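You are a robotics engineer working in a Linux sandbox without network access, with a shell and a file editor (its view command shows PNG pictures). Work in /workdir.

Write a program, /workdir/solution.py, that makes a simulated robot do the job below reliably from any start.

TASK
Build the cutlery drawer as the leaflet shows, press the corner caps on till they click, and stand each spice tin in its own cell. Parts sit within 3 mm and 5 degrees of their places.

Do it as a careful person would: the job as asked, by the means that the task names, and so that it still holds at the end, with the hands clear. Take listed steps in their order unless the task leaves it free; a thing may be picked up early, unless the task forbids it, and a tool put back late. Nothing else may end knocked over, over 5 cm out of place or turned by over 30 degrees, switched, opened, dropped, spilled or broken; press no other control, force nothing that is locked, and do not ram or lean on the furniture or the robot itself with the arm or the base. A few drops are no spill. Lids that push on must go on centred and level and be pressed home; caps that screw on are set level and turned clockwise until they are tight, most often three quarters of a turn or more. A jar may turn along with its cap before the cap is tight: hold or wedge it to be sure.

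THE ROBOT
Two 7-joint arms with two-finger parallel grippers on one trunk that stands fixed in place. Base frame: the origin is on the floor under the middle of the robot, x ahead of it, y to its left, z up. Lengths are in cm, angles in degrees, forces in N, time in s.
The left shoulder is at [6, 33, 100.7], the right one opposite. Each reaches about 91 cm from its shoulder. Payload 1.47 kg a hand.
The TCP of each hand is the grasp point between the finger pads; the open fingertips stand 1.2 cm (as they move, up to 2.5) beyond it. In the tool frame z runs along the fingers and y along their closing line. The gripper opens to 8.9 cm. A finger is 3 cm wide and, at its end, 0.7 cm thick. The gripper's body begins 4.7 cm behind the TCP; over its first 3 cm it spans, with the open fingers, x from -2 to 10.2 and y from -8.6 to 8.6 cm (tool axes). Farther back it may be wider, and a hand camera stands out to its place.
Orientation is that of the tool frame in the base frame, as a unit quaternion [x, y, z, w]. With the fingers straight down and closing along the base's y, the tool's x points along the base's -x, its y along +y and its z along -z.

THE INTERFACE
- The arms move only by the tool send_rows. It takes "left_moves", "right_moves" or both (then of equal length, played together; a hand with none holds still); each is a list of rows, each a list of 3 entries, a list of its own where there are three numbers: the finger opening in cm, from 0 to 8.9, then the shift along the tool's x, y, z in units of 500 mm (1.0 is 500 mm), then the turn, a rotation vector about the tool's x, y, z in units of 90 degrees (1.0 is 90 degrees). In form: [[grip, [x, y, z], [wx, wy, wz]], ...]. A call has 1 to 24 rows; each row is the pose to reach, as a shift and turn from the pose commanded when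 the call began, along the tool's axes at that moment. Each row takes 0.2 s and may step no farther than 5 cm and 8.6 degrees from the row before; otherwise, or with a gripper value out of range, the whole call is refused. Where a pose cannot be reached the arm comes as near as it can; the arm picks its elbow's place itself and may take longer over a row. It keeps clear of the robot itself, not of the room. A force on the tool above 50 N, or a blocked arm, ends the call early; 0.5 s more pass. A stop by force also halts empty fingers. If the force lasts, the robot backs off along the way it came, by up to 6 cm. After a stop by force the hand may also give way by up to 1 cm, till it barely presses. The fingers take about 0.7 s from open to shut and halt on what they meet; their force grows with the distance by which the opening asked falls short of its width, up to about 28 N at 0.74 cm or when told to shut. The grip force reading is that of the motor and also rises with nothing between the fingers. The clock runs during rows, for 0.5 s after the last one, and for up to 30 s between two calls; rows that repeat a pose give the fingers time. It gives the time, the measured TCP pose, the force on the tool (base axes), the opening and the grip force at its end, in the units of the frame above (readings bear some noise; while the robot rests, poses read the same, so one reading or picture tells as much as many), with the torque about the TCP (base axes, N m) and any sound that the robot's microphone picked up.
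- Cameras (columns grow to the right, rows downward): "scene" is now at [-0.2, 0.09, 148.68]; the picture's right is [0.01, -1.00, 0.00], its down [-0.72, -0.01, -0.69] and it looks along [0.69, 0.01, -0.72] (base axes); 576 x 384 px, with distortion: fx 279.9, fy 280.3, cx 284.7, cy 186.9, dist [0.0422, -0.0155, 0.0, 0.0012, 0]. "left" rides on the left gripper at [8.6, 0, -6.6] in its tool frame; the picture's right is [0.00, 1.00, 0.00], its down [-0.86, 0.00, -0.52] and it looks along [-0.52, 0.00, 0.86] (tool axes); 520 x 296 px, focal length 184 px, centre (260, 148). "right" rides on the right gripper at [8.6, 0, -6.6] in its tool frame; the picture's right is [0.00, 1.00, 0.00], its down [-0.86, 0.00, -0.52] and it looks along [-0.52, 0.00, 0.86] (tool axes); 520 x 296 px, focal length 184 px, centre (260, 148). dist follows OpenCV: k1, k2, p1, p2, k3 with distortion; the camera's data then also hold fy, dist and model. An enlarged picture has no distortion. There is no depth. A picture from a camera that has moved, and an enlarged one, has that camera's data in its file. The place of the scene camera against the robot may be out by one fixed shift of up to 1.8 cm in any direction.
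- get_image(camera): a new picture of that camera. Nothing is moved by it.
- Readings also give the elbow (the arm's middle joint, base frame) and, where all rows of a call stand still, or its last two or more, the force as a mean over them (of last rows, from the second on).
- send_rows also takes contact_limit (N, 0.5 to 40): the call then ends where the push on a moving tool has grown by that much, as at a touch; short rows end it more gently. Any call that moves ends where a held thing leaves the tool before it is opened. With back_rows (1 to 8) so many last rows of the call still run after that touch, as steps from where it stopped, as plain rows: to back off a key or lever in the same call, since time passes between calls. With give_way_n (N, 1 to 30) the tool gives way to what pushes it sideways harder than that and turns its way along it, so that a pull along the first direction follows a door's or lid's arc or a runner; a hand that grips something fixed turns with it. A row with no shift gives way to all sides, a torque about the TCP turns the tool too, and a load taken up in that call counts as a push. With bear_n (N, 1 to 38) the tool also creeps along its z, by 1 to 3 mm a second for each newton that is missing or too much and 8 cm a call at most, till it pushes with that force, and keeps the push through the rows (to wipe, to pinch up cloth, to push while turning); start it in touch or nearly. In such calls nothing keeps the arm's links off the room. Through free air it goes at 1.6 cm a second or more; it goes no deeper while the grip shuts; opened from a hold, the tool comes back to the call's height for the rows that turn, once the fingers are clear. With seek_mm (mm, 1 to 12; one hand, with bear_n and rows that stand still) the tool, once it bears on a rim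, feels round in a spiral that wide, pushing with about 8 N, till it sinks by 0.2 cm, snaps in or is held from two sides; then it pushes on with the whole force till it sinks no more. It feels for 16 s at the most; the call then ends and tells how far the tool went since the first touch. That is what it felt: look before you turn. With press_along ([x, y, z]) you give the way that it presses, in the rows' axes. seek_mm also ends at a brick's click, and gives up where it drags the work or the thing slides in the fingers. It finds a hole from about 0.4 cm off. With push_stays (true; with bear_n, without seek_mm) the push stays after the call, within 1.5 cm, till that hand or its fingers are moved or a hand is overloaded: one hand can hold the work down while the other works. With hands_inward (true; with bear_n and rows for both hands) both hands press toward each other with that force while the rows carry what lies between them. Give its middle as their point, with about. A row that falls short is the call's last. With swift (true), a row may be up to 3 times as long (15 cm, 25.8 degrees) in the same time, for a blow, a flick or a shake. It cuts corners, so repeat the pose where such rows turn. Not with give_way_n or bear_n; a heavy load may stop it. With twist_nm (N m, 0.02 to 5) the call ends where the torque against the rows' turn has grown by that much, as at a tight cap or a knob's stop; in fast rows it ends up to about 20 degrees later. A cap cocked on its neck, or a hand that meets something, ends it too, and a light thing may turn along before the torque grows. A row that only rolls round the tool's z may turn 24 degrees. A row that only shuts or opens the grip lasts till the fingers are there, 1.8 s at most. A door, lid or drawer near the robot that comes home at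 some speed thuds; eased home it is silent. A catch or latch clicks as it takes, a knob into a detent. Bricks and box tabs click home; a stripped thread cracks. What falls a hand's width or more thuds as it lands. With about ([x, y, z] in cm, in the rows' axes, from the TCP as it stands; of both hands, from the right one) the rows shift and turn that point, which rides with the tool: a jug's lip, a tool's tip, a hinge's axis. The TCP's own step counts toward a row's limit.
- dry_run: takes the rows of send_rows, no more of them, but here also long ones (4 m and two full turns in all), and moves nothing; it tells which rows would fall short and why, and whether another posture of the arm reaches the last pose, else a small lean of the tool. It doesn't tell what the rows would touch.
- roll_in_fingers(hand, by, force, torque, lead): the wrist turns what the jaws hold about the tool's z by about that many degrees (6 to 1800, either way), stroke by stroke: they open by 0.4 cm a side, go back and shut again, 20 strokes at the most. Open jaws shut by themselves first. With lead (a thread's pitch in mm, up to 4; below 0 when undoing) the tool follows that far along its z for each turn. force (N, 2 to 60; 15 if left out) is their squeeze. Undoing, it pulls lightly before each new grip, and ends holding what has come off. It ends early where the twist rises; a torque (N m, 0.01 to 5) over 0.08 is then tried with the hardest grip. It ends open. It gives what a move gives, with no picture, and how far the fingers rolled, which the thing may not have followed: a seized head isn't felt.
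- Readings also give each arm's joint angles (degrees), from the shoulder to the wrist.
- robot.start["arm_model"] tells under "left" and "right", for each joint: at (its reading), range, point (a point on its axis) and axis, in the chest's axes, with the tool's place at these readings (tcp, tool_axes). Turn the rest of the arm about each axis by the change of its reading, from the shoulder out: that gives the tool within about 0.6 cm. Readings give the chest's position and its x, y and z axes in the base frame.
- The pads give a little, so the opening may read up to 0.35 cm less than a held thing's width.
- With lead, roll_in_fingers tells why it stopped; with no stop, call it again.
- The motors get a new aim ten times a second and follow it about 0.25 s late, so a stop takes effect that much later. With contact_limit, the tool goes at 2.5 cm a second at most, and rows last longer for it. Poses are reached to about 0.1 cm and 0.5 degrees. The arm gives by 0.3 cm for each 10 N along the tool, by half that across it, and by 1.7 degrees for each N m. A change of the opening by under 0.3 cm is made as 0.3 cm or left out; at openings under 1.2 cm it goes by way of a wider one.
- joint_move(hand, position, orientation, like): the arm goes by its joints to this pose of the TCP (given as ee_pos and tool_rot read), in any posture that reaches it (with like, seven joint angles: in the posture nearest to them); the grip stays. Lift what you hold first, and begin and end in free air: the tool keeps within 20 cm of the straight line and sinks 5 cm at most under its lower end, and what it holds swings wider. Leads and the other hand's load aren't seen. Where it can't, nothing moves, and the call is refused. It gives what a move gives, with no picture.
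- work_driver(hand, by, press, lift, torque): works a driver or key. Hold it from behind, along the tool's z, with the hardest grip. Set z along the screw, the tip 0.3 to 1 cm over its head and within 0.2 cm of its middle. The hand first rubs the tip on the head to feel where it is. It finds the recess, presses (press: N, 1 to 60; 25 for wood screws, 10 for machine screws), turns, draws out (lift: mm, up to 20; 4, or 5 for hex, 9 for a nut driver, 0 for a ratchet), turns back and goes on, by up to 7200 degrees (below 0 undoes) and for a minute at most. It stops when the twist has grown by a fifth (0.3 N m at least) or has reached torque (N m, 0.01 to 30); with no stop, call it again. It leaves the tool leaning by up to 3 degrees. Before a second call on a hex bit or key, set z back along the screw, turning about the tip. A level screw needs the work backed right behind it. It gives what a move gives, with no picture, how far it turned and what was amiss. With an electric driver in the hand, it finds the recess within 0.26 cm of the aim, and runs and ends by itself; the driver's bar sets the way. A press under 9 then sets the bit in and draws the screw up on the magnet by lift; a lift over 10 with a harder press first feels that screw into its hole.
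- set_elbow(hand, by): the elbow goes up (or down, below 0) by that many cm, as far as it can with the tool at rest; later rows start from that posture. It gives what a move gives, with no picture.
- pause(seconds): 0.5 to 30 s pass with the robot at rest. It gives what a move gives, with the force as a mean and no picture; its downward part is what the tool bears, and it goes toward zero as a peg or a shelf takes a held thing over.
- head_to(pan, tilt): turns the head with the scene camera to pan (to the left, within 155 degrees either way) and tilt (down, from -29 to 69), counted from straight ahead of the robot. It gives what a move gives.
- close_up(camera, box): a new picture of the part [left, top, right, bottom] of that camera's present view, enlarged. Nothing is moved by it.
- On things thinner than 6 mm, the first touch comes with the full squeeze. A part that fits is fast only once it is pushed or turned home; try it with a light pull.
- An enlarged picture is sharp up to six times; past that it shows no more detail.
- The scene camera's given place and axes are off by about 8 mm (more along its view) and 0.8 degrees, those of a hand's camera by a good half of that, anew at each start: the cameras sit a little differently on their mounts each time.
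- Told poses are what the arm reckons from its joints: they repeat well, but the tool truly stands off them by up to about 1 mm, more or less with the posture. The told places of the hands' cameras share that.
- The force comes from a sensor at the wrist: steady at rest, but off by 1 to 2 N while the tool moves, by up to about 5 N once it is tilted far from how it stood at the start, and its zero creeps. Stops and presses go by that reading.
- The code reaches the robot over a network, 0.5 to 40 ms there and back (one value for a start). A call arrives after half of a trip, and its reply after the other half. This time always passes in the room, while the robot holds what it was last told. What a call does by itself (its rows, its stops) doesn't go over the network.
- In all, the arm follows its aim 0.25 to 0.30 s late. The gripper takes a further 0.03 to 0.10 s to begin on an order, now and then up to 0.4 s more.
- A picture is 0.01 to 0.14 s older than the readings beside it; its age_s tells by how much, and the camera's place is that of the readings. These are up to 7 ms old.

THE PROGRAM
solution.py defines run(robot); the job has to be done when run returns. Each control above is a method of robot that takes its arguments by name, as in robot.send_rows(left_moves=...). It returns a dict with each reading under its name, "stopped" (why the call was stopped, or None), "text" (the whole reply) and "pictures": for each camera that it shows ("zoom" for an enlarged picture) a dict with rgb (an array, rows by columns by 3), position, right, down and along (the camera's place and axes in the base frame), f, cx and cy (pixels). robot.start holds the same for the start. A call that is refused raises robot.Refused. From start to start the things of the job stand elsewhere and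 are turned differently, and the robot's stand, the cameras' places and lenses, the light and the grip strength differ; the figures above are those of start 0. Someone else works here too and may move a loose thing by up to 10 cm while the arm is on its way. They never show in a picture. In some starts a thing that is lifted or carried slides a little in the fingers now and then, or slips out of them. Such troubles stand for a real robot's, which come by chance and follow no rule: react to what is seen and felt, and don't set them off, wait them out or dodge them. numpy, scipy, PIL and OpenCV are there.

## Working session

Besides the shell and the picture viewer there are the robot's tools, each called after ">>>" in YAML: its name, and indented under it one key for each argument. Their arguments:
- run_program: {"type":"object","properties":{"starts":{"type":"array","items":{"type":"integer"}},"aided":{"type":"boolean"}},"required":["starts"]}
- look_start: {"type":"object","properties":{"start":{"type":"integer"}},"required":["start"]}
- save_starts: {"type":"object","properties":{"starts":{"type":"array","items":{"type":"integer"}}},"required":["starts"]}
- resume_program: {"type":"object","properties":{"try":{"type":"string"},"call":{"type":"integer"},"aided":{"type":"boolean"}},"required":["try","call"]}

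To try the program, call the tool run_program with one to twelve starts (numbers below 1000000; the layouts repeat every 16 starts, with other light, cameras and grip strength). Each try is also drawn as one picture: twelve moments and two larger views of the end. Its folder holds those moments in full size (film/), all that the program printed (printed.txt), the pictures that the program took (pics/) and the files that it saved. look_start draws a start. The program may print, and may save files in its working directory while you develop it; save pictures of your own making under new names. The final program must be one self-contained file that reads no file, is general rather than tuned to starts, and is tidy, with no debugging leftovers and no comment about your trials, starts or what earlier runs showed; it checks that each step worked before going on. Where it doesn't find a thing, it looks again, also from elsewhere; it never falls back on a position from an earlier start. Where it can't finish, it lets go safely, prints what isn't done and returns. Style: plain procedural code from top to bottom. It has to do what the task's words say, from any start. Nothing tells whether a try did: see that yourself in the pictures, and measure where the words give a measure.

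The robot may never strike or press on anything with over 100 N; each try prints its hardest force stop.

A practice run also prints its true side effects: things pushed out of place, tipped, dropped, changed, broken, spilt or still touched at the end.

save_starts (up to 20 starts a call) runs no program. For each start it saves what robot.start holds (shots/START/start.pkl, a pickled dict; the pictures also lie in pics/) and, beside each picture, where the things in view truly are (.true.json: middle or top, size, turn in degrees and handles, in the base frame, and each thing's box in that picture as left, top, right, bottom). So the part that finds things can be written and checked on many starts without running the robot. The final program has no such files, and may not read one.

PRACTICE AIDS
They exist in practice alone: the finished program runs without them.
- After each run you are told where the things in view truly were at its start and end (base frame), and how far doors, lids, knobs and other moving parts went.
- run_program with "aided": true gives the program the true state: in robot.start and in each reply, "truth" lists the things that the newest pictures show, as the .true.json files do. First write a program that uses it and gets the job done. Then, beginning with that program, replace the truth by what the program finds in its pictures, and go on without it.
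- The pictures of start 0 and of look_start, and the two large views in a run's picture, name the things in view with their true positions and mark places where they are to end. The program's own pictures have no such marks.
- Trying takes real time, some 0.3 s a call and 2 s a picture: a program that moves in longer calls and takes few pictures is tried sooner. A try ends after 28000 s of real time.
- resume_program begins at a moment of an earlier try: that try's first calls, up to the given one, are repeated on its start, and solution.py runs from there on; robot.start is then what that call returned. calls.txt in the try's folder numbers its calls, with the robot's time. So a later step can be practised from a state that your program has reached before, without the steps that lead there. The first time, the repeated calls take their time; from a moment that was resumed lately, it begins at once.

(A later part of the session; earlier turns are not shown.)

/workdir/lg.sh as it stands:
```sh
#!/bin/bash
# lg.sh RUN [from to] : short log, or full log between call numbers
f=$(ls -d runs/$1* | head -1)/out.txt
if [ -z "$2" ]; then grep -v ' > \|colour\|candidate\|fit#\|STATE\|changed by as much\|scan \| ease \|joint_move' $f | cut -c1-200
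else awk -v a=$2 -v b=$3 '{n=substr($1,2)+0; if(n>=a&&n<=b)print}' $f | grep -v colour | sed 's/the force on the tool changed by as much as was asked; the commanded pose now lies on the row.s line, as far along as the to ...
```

View /workdir/m1.png

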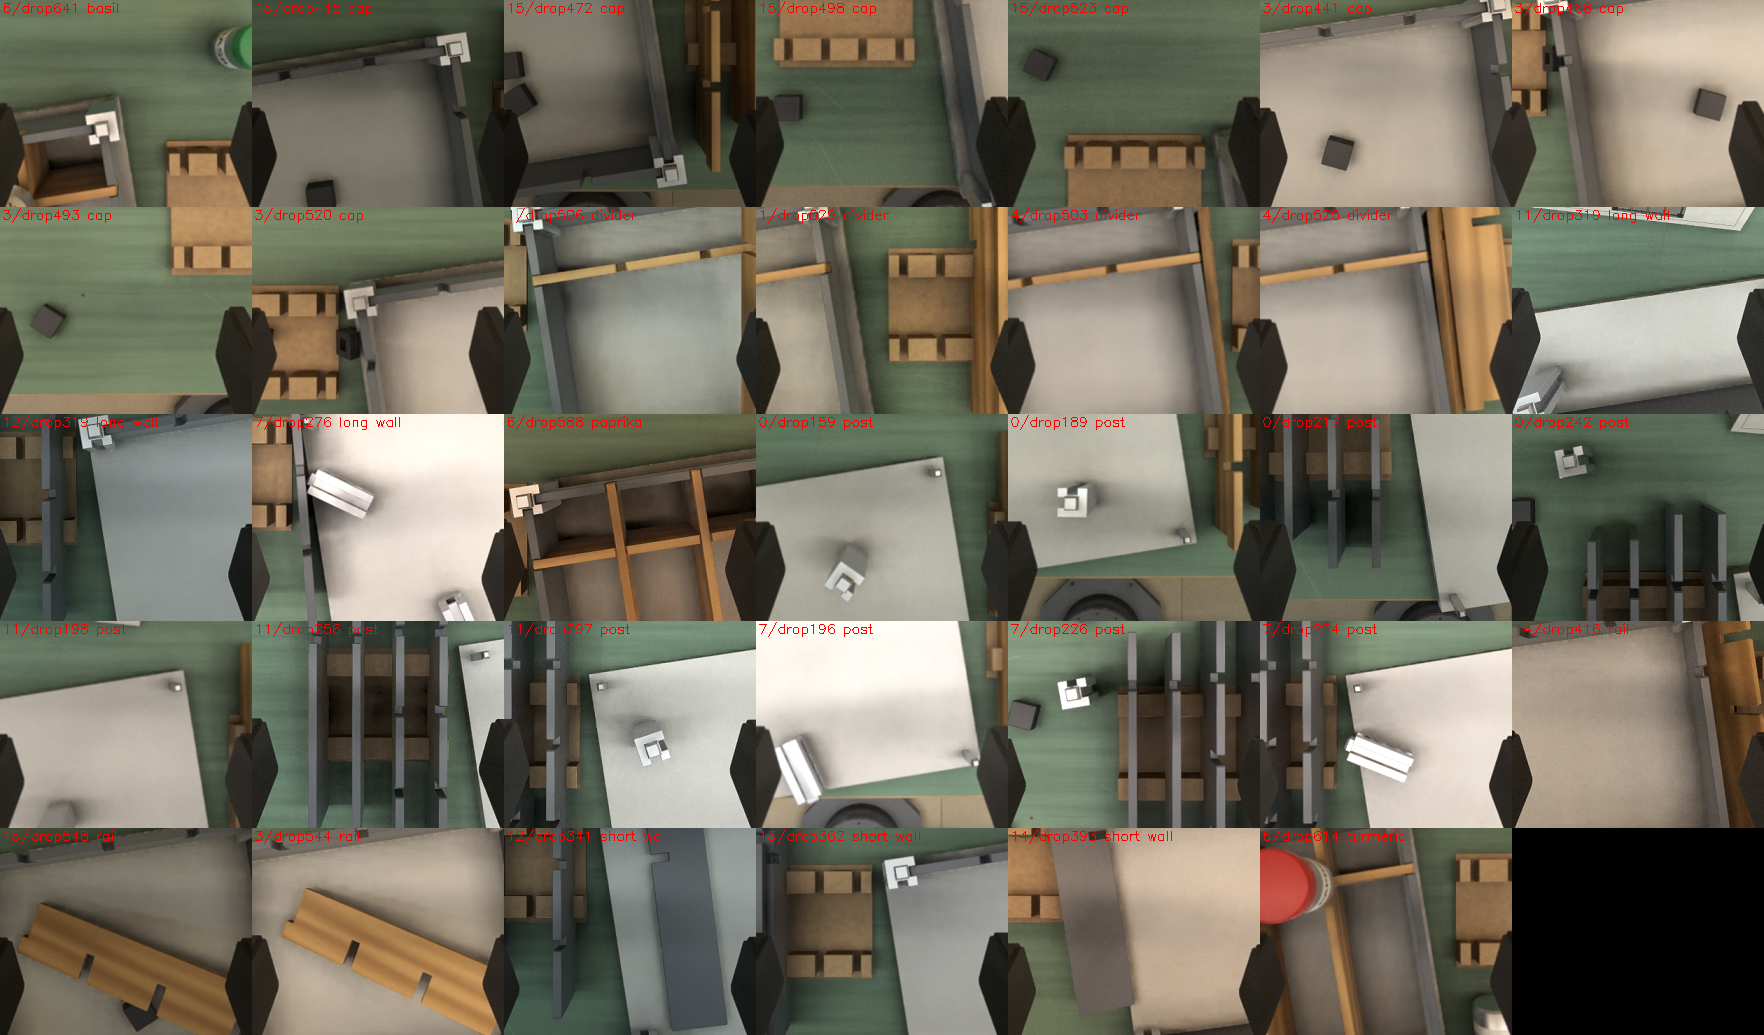

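```bash
cd /workdir && ./lg.sh 023_start10 660 665 | cut -c1-170; echo; ./lg.sh 023_start1 | grep -B12 'SETBACK' | tail -5 | cut -c1-150;  n=$(grep 'SETBACK' runs/023_start1/out.txt | head -1 | tr -d '[' | cut -d' ' -f1); ./lg.sh 023_start1 $((n-14)) $n | grep 'ease\|fit#' | cut -c1-150; echo; n=$(grep 'SETBACK' runs/023_start10/out.txt | head -1 | tr -d '[' | cut -d' ' -f1); ./lg.sh 023_start10 $((n-16)) $n | grep 'ease\|fit#\|hold\|lined' | cut -c1-150; grep -B2 SETBACK runs/023_start11/out.txt | cut -c1-150;  grep -B1 -A9 SETBACK runs/023_start13/out.txt | grep 'fit#'| cut -c1-150; grep -h calibrate runs/023_*/out.txt | cut -c1-110 | paste - - | sed 's/  */ /g' | awk '{print $(NF-2)}' | tr '\n' ' '; grep -h 'calibrate left' runs/023_*/out.txt | awk '{print $(NF-2)}' | tr '\n' ' '
```

```text
[660 825s] > right 2 [72.54 -6.84 92.95] [28.46 49.97 -0.24] e [-0.01 -0.01 0.01] [ 0.29 -0.09 -0.24] 0.00 [0.7, 0.0, 0.7] [-0.03, 0.13, 0.06] [ -6 46 50 80 110 -26 -136]
[661 828s] > right 10 [60.47 -6.78 94.82] [-0.16 31.1 0.16] e [-0.03 0.02 0.02] [-0.16 0.1 0.16] 8.88 [0.7, -0.2, 0.7] [0.04, 0.12, 0.04] [ 10 40 44 77 123 -58 -114]
[664 829s] ! send_rows ['right hand out of reach, approached as far as the arm can: row 3 (row 3: the arm is stretched; short by 4.0 cm and 0.0 degrees)']
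[664 829s] > right 8 [64.65 -1.63 94.74] [ 0.13 31.32 -0.04] e [0. 0. 0.] [0. 0. 0.] 8.88 [0.5, 0.0, 0.5] [0.01, 0.08, 0.02] [ 26 64 47 30 115 -73 -130]
[664 829s] SETBACK paprika tin the right arm was stopped: out of reach
[665 830s] > left 1 [59.92 45.98 98.96] [ 0.03 15.17 -0.24] e [-0.08 -0.02 -0.04] [ 0.03 0.17 -0.24] 3.20 [-0.2, 0.0, 0.4] [-0.01, -0.01, 0.0] [ 53 16 -74 111 26 52 -32]

[288 362s] plan long wall (69.40 24.19 74.37 y-0.0) 3.19 left [-0.59  0.    5.79] [-0.1 36.   0.1] [-81.01  36.    -0.  ] True
[296 372s] picked long wall 0.8 28.1
[299 379s] hold long wall 0.18 1.00
[304 382s] lined up [ 0.   -0.05  0.02  0.05  0.06  0.3 ]
[316 410s] SETBACK front wall it does not go in
[305 384s] ease 6.52 [ 0.08 -0.11 0.3 ] [0.03 0.04 0.01] [ 0.03 -0.05] 0
[306 385s] ease 6.21 [-0.13 -0.18 0.7 ] [0.01 0.07 0. ] [ 0.03 -0.03] 0
[307 386s] ease 6.07 [0.72 0.09 1.9 ] [ 0.01 0.23 -0.01] [-0.03 -0.02] 0
[308 390s] ease 6.02 [-0.11 -0.08 0.6 ] [-0. 0.04 0.01] [ 0.02 -0.02] 1
[309 391s] ease 5.85 [0.51 0.02 2.1 ] [ 0.01 0.19 -0.01] [ 0.01 -0.03] 0
[310 395s] ease 5.80 [-0.05 -0.3 0.6 ] [0.03 0.08 0.04] [ 0.04 -0.06] 1
[311 396s] ease 5.62 [ 0.64 -0.41 1.8 ] [0.03 0.21 0.06] [-0. 0.01] 0
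[312 400s] ease 5.60 [-0.11 -0.08 -0. ] [ 0.03 -0.01 0.02] [ 0.02 -0.05] 1
[313 401s] ease 5.34 [ 0.84 -0.44 2.1 ] [0. 0.2 0.04] [-0.02 -0.02] 0
[314 404s] ease 5.30 [ 0.56 -0.29 1.2 ] [0.07 0.13 0.01] [-0.03 0.03] 1
[315 409s] ease 5.34 [ 0.15 -0.33 -0. ] [0.03 0.02 0.01] [0.04 0. ] 2
[316 410s] ease 4.72 [0.75 0.28 2.2 ] [ 0. 0.2 -0.01] [ 0. -0.01] 0

[276 345s] ease 6.59 [-0.17 0.23 0. ] [-0.03 -0.05 -0.02] [0.02 0.04] 0
[277 346s] ease 6.21 [ 0.21 0.07 -0.3 ] [-0.02 -0.01 -0.01] [0.03 0.02] 0
[278 347s] ease 5.93 [-0.11 -0.08 0.1 ] [-0.01 -0.02 0.01] [0.06 0.04] 0
[279 348s] ease 5.76 [0.11 0.08 0.1 ] [-0.02 -0.01 -0. ] [-0.02 0.06] 0
[280 349s] ease 5.55 [-0.2 0.03 -0.1 ] [-0.02 -0.07 -0. ] [-0.02 0.06] 0
[281 350s] ease 5.36 [-0.31 -0.05 -0.2 ] [-0.01 -0.09 0.01] [0.03 0.07] 0
[282 352s] ease 4.73 [-0.08 0.11 -0.2 ] [-0.01 -0.05 -0. ] [0.01 0.02] 0
[283 353s] ease 4.17 [-0.2 0.03 -0.1 ] [-0.01 -0.04 -0. ] [0.01 0.01] 0
[284 354s] ease 3.55 [-0.24 0.44 -0.2 ] [-0.05 -0.05 -0.02] [0.03 0.02] 0
[285 355s] ease 2.96 [0.13 0.18 0. ] [-0.02 -0.01 -0.01] [0.03 0.01] 0
[286 357s] ease 2.31 [-0.08 0.11 -0.1 ] [-0.01 -0.03 -0.01] [0.03 0. ] 0
[287 358s] ease 1.79 [ 0.11 0.08 -0.3 ] [-0.01 -0.03 -0. ] [0.05 0.01] 0
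[288 360s] ease 1.12 [-0.61 -0.01 -0.1 ] [ 0.01 -0.08 0.01] [0.05 0.04] 0
[289 361s] ease 0.70 [-0.3 0.65 3. ] [ 0.01 -0.26 0.02] [0.04 0.07] 0
[290 364s] ease 0.69 [-0.94 -1.48 5.2 ] [-0.1 0.13 -0.03] [-0.09 -0. ] 1
[291 368s] ease 0.70 [ 0.4 -0.06 4.2 ] [-0.09 -0.02 -0.12] [ 0.12 -0.14] 2
[292 373s] ease 0.69 [-1.83 -2.05 4.8 ] [-0.09 0.03 0.08] [ 0.01 -0.05] 3
[135 164s]    fit#38 held post (63.92 -1.17 78.17 y-170.9) d [-0.    0.   -0.5   0.   -0.    0.06] 0.27 []
[135 164s] SLID post 0.50 0.27
[135 164s] SETBACK back right post the post has slid in the fingers
[104 104s]    fit#31 drawer (66.66 -1.76 73.97 y-2.5) d [-0.3   0.    0.   -0.    0.   -0.31] 0.19 []
[109 113s]    fit#32 drawer (67.05 -0.96 73.99 y-1.4) d [ 0.06  0.81  0.    0.   -0.    0.77] 0.41 []
[109 113s]    fit#33 drawer (74.86 -1.06 73.99 y-2.3) d [-0.09 -0.09  0.    0.    0.   -0.11] 0.97 []
-1.08] 9.58] -1.13] -6.08] 3.67] -2.21] -6.17] 8.37] 3.58] 5.82] 1.41] 1.62] -0.98] ] -1.11] ] 3.75] -2.12] -6.29] 8.32] ] 5.95] 1.63] 1.63] 
```

```bash
cd /workdir && ls && wc -l src/* && cat build.sh
```

```text
build.sh
cal.py
cal005.pkl
ed.py
lg.sh
m1.png
m2.png
mkplans.py
mont.py
off.py
old
pics
plans.pkl
r.py
res.py
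runs
shots
solution.py
src
src_bak1
src_bak2
st.py
start0
t1.py
t2.py
t3.py
t4.py
tr.py
x.py
xdrop.py
  206 src/a_shapes.py
  141 src/b_vision.py
  170 src/c_motion.py
  246 src/d_look.py
  213 src/e_handle.py
  311 src/f_steps.py
   17 src/g_run.py
   46 src/z_dbg.py
 1350 total
#!/bin/bash
# ./build.sh [final | extra.py]
if [ "$1" = final ]; then cat src/[a-g]_*.py | grep -v '#DBG' > solution.py
else cat src/[a-g]_*.py src/z_dbg.py $1 > solution.py; fi
python3 -c "import ast;ast.parse(open('solution.py').read())"; wc -l solution.py; date
```

```bash
cd /workdir && cat src/a_shapes.py src/b_vision.py
```

```text
"""Builds the cutlery drawer in the leaflet's order and stands the spice tins in its cells.

Lengths are in cm and angles in degrees. A pose is a 4 x 4 matrix. A part's own frame has its
origin in the middle of its underside; the drawer floor's x points to the back, its y to the left.
"""
from functools import lru_cache

import cv2
import numpy as np
from scipy.optimize import least_squares
from scipy.spatial.transform import Rotation


# ---------------------------------------------------------------- poses

def frame(x=0.0, y=0.0, z=0.0, yaw=0.0):
    c, s = np.cos(np.radians(yaw)), np.sin(np.radians(yaw))
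    return np.array([[c, -s, 0, x], [s, c, 0, y], [0, 0, 1, z], [0, 0, 0, 1.0]])


def twist(six):
    """The pose made of a shift and a rotation vector."""
    pose = frame(*six[:3])
    pose[:3, :3] = Rotation.from_rotvec(six[3:], degrees=True).as_matrix()
    return pose


def inverse(pose):
    return np.linalg.inv(pose)


def difference(origin, pose):
    """Shift and rotation vector from one pose to another, in the axes of the first."""
    step = inverse(origin) @ pose
    return np.r_[step[:3, 3], Rotation.from_matrix(step[:3, :3]).as_rotvec(degrees=True)]


def is_near(pose, other, distance, angle):
    return np.all(abs(difference(pose, other)) < [distance] * 3 + [angle] * 3)


def first(pair):
    return pair[0]


def moved(pose, points):
    return np.asarray(points) @ pose[:3, :3].T + pose[:3, 3]


def raised(pose, by):
    return frame(z=by) @ pose


def yaw_of(pose):
    return np.degrees(np.arctan2(pose[1, 0], pose[0, 0]))


def wrapped(angle, period=360):
    return (angle + period / 2) % period - period / 2


def tool_pose(point, heading, tilt, roll=0.0):
    """Fingers down and leaning toward the heading by the tilt, with the camera ahead of them."""
    pose = frame(*point)
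    pose[:3, :3] = Rotation.from_euler("ZYX", [heading, -tilt, 180 + roll], degrees=True).as_matrix()
    return pose


def tool_angles(pose):
    heading, pitch, roll = Rotation.from_matrix(pose[:3, :3]).as_euler("ZYX", degrees=True)
    return np.array([heading, -pitch, wrapped(roll - 180)])


# ---------------------------------------------------------------- the kit

FLOOR_TOP = 1.6
WALL_HEIGHT = 6.0
PEG_X, PEG_Y, PEG_HEIGHT = 12.5, 15.0, 3.4
POST, GROOVE, POST_HEIGHT, STUD_TOP = 1.285, 0.68, 6.2, 6.92
RAIL_X = 6.8
DIVIDER_YS = (7.5, 0.0, -7.5)
SLOT = 0.47
CORNERS = {"back right": (1, -1, 180), "front right": (-1, -1, 90),
           "front left": (-1, 1, 0), "back left": (1, 1, -90)}
TIN_YS = {"paprika": 11.25, "turmeric": 3.75, "basil": -3.75, "pepper": -11.25}


def ring(corners, z):
    points = [(x, y, z) for x, y in corners]
    return list(zip(points, points[1:] + points[:1]))


def rectangle(x0, x1, y0, y1, z):
    return ring([(x0, y0), (x1, y0), (x1, y1), (x0, y1)], z)


def square(half, z, x=0.0, y=0.0):
    return rectangle(x - half, x + half, y - half, y + half, z)


def circle(radius, z):
    angles = np.radians(np.arange(0, 360, 10))
    return ring(radius * np.c_[np.cos(angles), np.sin(angles)], z)


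def dots(segments):
    """Points along edges, with their directions; short edges get theirs closer together."""
    rows = []
    for a, b in np.array(segments, float):
        length = np.linalg.norm(b - a)
        count = int(np.clip(length / 0.15, 2, 7 + length / 1.2))
        rows += [np.r_[a + (b - a) * (k + 1) / (count + 1), (b - a) / length] for k in range(count)]
    return np.array(rows)


def box_points(boxes, spacing):
    """Points all over the faces of boxes."""
    points = []
    for box in np.reshape(boxes, (-1, 3, 2)):
        grid = np.stack(np.meshgrid(*[np.linspace(a, b, int((b - a) / spacing) + 2) for a, b in box]), axis=-1)
        points.append(grid[np.any((grid == box[:, 0]) | (grid == box[:, 1]), axis=-1)])
    return np.vstack(points)


def shape(height, outline, boxes, tint, period, more_edges=()):
    """outline runs anticlockwise round the top face; tint is the mix of log red, green and blue
    in which that face outshines the table; period is the turn that leaves the part the same."""
    boxes = np.array(boxes, float)
    bounds = np.c_[boxes[:, ::2].min(axis=0), boxes[:, 1::2].max(axis=0)]
    return {"height": height, "outline": dots(outline), "edges": dots(list(outline) + list(more_edges)),
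            "centre": bounds.mean(axis=1), "size": np.ptp(bounds, axis=1), "skin": box_points(bounds, 0.9),
            "boxes": boxes, "tint": np.array(tint, np.float32), "period": period}


def board(length, notches, tint, period):
    cuts = [-length / 2] + [x + side for x in sorted(notches) for side in (-0.52, 0.52)] + [length / 2]
    spans = list(zip(cuts[::2], cuts[1::2]))
    outline = [edge for a, b in spans for edge in rectangle(a, b, -0.4, 0.4, WALL_HEIGHT)]
    ends = [outline[3], outline[-3]]
    return shape(WALL_HEIGHT, outline, [(-length / 2, length / 2, -0.4, 0.4, 0, WALL_HEIGHT)], tint, period, ends * 3)


def tin(tint):
    return shape(8.0, circle(2.2, 8.0), [(-2.2, 2.2, -0.9, 0.9, 0, 8), (-0.9, 0.9, -2.2, 2.2, 0, 8),
                                         (-1.7, 1.7, -1.7, 1.7, 0, 8)], tint, 10)


PEGS = [(sx * PEG_X, sy * PEG_Y) for sx, sy, _ in CORNERS.values()]
POST_SECTION = [(-POST, -POST), (-SLOT, -POST), (-SLOT, -GROOVE), (SLOT, -GROOVE), (SLOT, -POST), (POST, -POST),
                (POST, -SLOT), (GROOVE, -SLOT), (GROOVE, SLOT), (POST, SLOT), (POST, POST), (-POST, POST)]
SHAPES = {
    "floor": shape(FLOOR_TOP, rectangle(-14, 14, -16.5, 16.5, FLOOR_TOP),
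                   [(-14, 14, -16.5, 16.5, 0, FLOOR_TOP)]
                   + [(x - 0.4, x + 0.4, y - 0.4, y + 0.4, 0, FLOOR_TOP + PEG_HEIGHT) for x, y in PEGS],
                   (0.5, 0, 0.5), 180,
                   [edge for x, y in PEGS for edge in square(0.2, FLOOR_TOP + PEG_HEIGHT, x, y)]),
    "post": shape(POST_HEIGHT, ring(POST_SECTION, POST_HEIGHT),
                  [(*plan, 0, POST_HEIGHT) for plan in ((-POST, GROOVE, -GROOVE, POST), (GROOVE, POST, SLOT, POST),
                                                        (-POST, -SLOT, -POST, -GROOVE), (SLOT, POST, -POST, -SLOT))]
                  + [(-0.58, 0.58, -0.58, 0.58, 0, STUD_TOP - 0.3), (-0.45, 0.45, -0.45, 0.45, 0, STUD_TOP)],
                  (1, -1, 1), 360, square(0.45, STUD_TOP) + ring(POST_SECTION, 0)
                  + [((x, y, 0), (x, y, POST_HEIGHT)) for x, y in POST_SECTION if POST in (abs(x), abs(y))]),
    "cap": shape(1.5, square(1.35, 1.5), [(-1.35, 1.35, -1.35, 1.35, 0, 1.5)], (1, -2.1, 1), 90,
                 square(1.35, 0)),
    "long wall": board(28.4, DIVIDER_YS, (1, -1, 1), 180),
    "short wall": board(23.4, [RAIL_X], (1, -1, 1), 360),
    "rail": board(30.6, DIVIDER_YS, (1.8, -0.8, 0), 180),
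    "divider": board(25.6, [], (1.8, -0.8, 0), 360),
    "paprika": tin((1, -1, 0)),
    "turmeric": tin((0.5, 0.5, -1)),
    "basil": tin((-1.2, 1.4, -0.4)),
    "pepper": tin((1, -2.1, 1)),
}
BOARDS = ("long wall", "short wall", "rail", "divider")


# ---------------------------------------------------------------- the hand

SIDE = {"left": 1, "right": -1}
OTHER = {"left": "right", "right": "left"}
WIDE_OPEN = 8.9
CAMERA_MOUNT = twist([8.645, 0, -6.62, 0, -31.13, 0]) @ frame(yaw=90)
CAMERA_BOX = (2, 10.3, -3, 3, -9.5, -4.7)


def fingertip(opening):
    """How far the fingertips stand beyond the TCP; they swing on parallel links."""
    return np.sqrt(5.5 ** 2 - (opening / 2 - 0.9) ** 2) - 3.0


def gripper_boxes(opening):
    tip = fingertip(opening)
    boxes = [(-2.2, 2.2, -5, 5, -6.5, -4.7), (-3, 3, -5, 5, -12, -6.5), (-3.9, 3.9, -5, 5, -22, -12),
             (-5.9, -3, -2.8, 2.8, -12.5, -8.2), (-12, 0, -7, 7, -25, -23.5)]
    for half, inner, outer, top, bottom in ((1.55, 0, 0.7, 1, 0), (1.55, 0, 1.25, 3.9, 1),
                                            (1.5, 0.2, 1.8, 4.7, 3.2), (1.3, 0, 2.4, 7, 4.0),
                                            (1.3, 0, 3.0, 7, 4.6), (1.0, 0, 4.3, 8, 5.2)):
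        for side in (1, -1):
            ys = sorted(side * (opening / 2 + y) for y in (inner, outer))
            boxes.append((-half, half, *ys, tip - top, tip - bottom))
    return np.array(boxes)


@lru_cache
def gripper_points(opening):
    return np.vstack([box_points(box, 0.8 if box[5] > -4 else 1.6) for box in [*gripper_boxes(opening), CAMERA_BOX]])


# ---------------------------------------------------------------- pictures
# A picture holds rgb, f, centre (in array coordinates), camera (its pose) and fingers (the pose
# and boxes of the gripper that took it). A solid is such a pair of a pose and boxes.

ROUNDING = 0.1      # how far a seen edge may lie from the model's sharp one


def project(picture, points):
    local = moved(inverse(picture["camera"]), points)
    return local[..., :2] / np.maximum(local[..., 2:], 0.5) * picture["f"] + picture["centre"]


def in_sight(picture, points, solids):
    """Which points lie inside the picture and behind none of the solids."""
    size = np.array(picture["rgb"].shape[1::-1])
    pixels = project(picture, points)
    seen = np.all((pixels > 3) & (pixels < size - 4), axis=1)
    hand_pose, hand_boxes = picture["fingers"]
    for pose, boxes, margin in [(hand_pose, hand_boxes, 0.08)] + [(p, b, -0.03) for p, b in solids]:
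        eye = moved(inverse(pose), picture["camera"][:3, 3])
        rays = moved(inverse(pose), points) - eye + 1e-9
        for box in boxes:
            a, b = (box[::2] - margin - eye) / rays, (box[1::2] + margin - eye) / rays
            enter, leave = np.minimum(a, b).max(axis=1), np.maximum(a, b).min(axis=1)
            seen &= (enter > leave) | (enter > 1) | (leave < 0)
    return seen


def colours_at(picture, pixels):
    pixels = pixels.astype(np.float32)
    return cv2.remap(picture["rgb"], pixels[..., 0], pixels[..., 1], cv2.INTER_CUBIC,
                     borderMode=cv2.BORDER_REPLICATE)


def trace_edges(picture, pose, edges, reach, solids, tint=None):
    """Looks across each visible edge point, up to reach pixels, for the edge in the picture."""
    edges = edges[in_sight(picture, moved(pose, edges[:, :3]), solids)]
    pixels = project(picture, moved(pose, edges[:, :3]))
    along = project(picture, moved(pose, edges[:, :3] + 0.01 * edges[:, 3:])) - pixels
    along /= np.linalg.norm(along, axis=1, keepdims=True) + 1e-12
    across = np.c_[-along[:, 1], along[:, 0]]
    if not len(edges):
        return edges, pixels, across, np.zeros(0, bool)
    steps = np.arange(-reach - 1.5, reach + 1.6, 0.5)
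    lines = pixels[:, None] + steps[:, None] * across[:, None]
    profile = sum(colours_at(picture, lines + k * along[:, None]) for k in (-1.5, -0.5, 0.5, 1.5)) / 4
    slope, steps = profile[:, :-4] - profile[:, 4:], steps[2:-2]
    strength = np.linalg.norm(slope, axis=2) if tint is None else np.maximum(slope @ tint, 0)
    before, middle, after = strength[:, :-2], strength[:, 1:-1], strength[:, 2:]
    merit = np.sqrt(middle) * ((middle >= before) & (middle > after)) / (1 + (steps[1:-1] / reach) ** 2 / 2)
    best = np.arange(len(edges)), merit.argmax(axis=1)
    bend = np.minimum(before[best] - 2 * middle[best] + after[best], -1e-6)
    offset = steps[1:-1][best[1]] + np.clip((before[best] - after[best]) / bend / 4, -0.5, 0.5)
    clear = (merit[best] > 0) & (middle[best] > 5 + 0.03 * profile.mean(axis=(1, 2)))
    return edges, pixels + offset[:, None] * across, across, clear


def edge_errors(picture, pose, trace):
    edges, pixels, across, found = trace
    return np.sum((project(picture, moved(pose, edges[:, :3])) - pixels) * across, axis=1)[found]


def scale_of(picture, pose, edges):
    """Pixels per cm at a model."""
    return picture["f"] / max(np.median(moved(inverse(picture["camera"]) @ pose, edges[:, :3])[:, 2]), 5)


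def telling_edges(kind, pose, picture):
    """A part's edges; of caps and lids, which are rounded, only those of the silhouette."""
    edges = SHAPES[kind]["edges"]
    if kind != "cap" and kind not in TIN_YS:
        return edges
    sight = moved(inverse(pose), picture["camera"][:3, 3]) - edges[:, :3]
    side_shows = sight[:, 0] * edges[:, 4] > sight[:, 1] * edges[:, 3]
    return edges[side_shows != np.isclose(edges[:, 2], SHAPES[kind]["height"])]


def fit(pictures, edges, boxes, guess, slack, reach, solids=()):
    """Moves a model till its edges lie on those of the pictures. slack tells how far it is likely
    to be off along and about its own axes. Gives the pose and the share of edge points that agree."""
    six, slack = np.zeros(6), np.array(slack, float)
    if not len(edges):
        return guess, 0.0
    for width in (reach, reach / 2, reach / 4, 0, 0):
        pose = guess @ twist(six * slack)
        reaches = [max(2.5, max(width, ROUNDING) * scale_of(p, pose, edges)) for p in pictures]
        traces = [trace_edges(p, pose, edges, r, [(pose, boxes), *solids]) for p, r in zip(pictures, reaches)]
        noise = np.concatenate([np.full(t[3].sum(), r / 4) for t, r in zip(traces, reaches)])
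        if len(noise) < 6:
            return guess, 0.0
        for _ in range(5):
            poses = [guess @ twist((six + nudge) * slack) for nudge in np.vstack([np.zeros(6), np.eye(6) / 100])]
            errors = np.array([np.concatenate([edge_errors(p, pose, t) for p, t in zip(pictures, traces)])
                               for pose in poses])
            slopes = (errors[1:] - errors[0]) * 100
            weighted = slopes / (noise ** 2 + errors[0] ** 2) / 4
            six -= np.linalg.solve(weighted @ slopes.T + np.eye(6), weighted @ errors[0] + six)
    return guess @ twist(six * slack), np.sum(abs(errors[0]) < 2.4 * noise) / sum(len(t[3]) for t in traces)


def search(picture, kind, foot, yaws, around, radius, count, cell=0.1, tint=None):
    """Slides the outline of a standing part's top over the picture, as seen from straight above.
    Gives the best places as (score, pose)."""
    form = SHAPES[kind]
    points, directions = form["outline"][:, :3], form["outline"][:, 3:]
    lengthwise = abs(directions[:, 0]) > abs(directions[:, 1])
    directions = directions / np.where(lengthwise, 2 * lengthwise.sum(), 2 * (~lengthwise).sum())[:, None]
    rim = int(np.linalg.norm(points[:, :2], axis=1).max() / cell) + 2
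    half = int(radius / cell)
    axis = np.arange(-half - rim, half + rim + 1) * cell
    plane = np.dstack([*np.meshgrid(around[0] + axis, around[1] + axis),
                       np.full((len(axis),) * 2, foot + form["height"])])
    grain = cell * picture["f"] / (picture["camera"][2, 3] - plane[0, 0, 2])
    tinted = 100 * np.log(picture["rgb"] + 20) @ (form["tint"] if tint is None else tint)
    smooth = dict(picture, rgb=cv2.GaussianBlur(tinted, (0, 0), max(0.5, 0.8 * grain)))
    flat = colours_at(smooth, project(picture, plane))
    coarse = plane[2::4, 2::4]
    seen = in_sight(picture, coarse.reshape(-1, 3), []).reshape(coarse.shape[:2])
    slope = np.dstack(np.gradient(flat)[::-1])
    slope *= (cv2.resize(seen.astype(np.float32), flat.shape) / (np.linalg.norm(slope, axis=2) + 4))[..., None]
    slope_x, slope_y = cv2.split(cv2.GaussianBlur(slope, (0, 0), 0.6))
    best, best_yaw = np.full((2 * half + 1,) * 2, -1.0), np.zeros((2 * half + 1,) * 2)
    for yaw in yaws:
        score = np.zeros(best.shape, np.float32)
        turn = frame(yaw=yaw)
        for (u, v), (dx, dy, _) in zip(np.rint(moved(turn, points)[:, :2] / cell).astype(int) + rim,
                                       moved(turn, directions).tolist()):
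            window = np.s_[v:v + len(score), u:u + len(score)]
            score += dx * slope_y[window] - dy * slope_x[window]
        best_yaw[score > best] = yaw
        best = np.maximum(best, score)
    places = []
    for _ in range(count):
        v, u = np.unravel_index(best.argmax(), best.shape)
        if 4 < min(u, v) and max(u, v) < 2 * half - 4:
            places.append((best[v, u], frame(*plane[v + rim, u + rim, :2], foot, best_yaw[v, u])))
        extent = np.maximum(points[:, :2].max(axis=0) * 1.4, 2) / cell
        cv2.ellipse(best, ((int(u), int(v)), tuple(2 * extent), best_yaw[v, u]), -1, -1)
    return places
```

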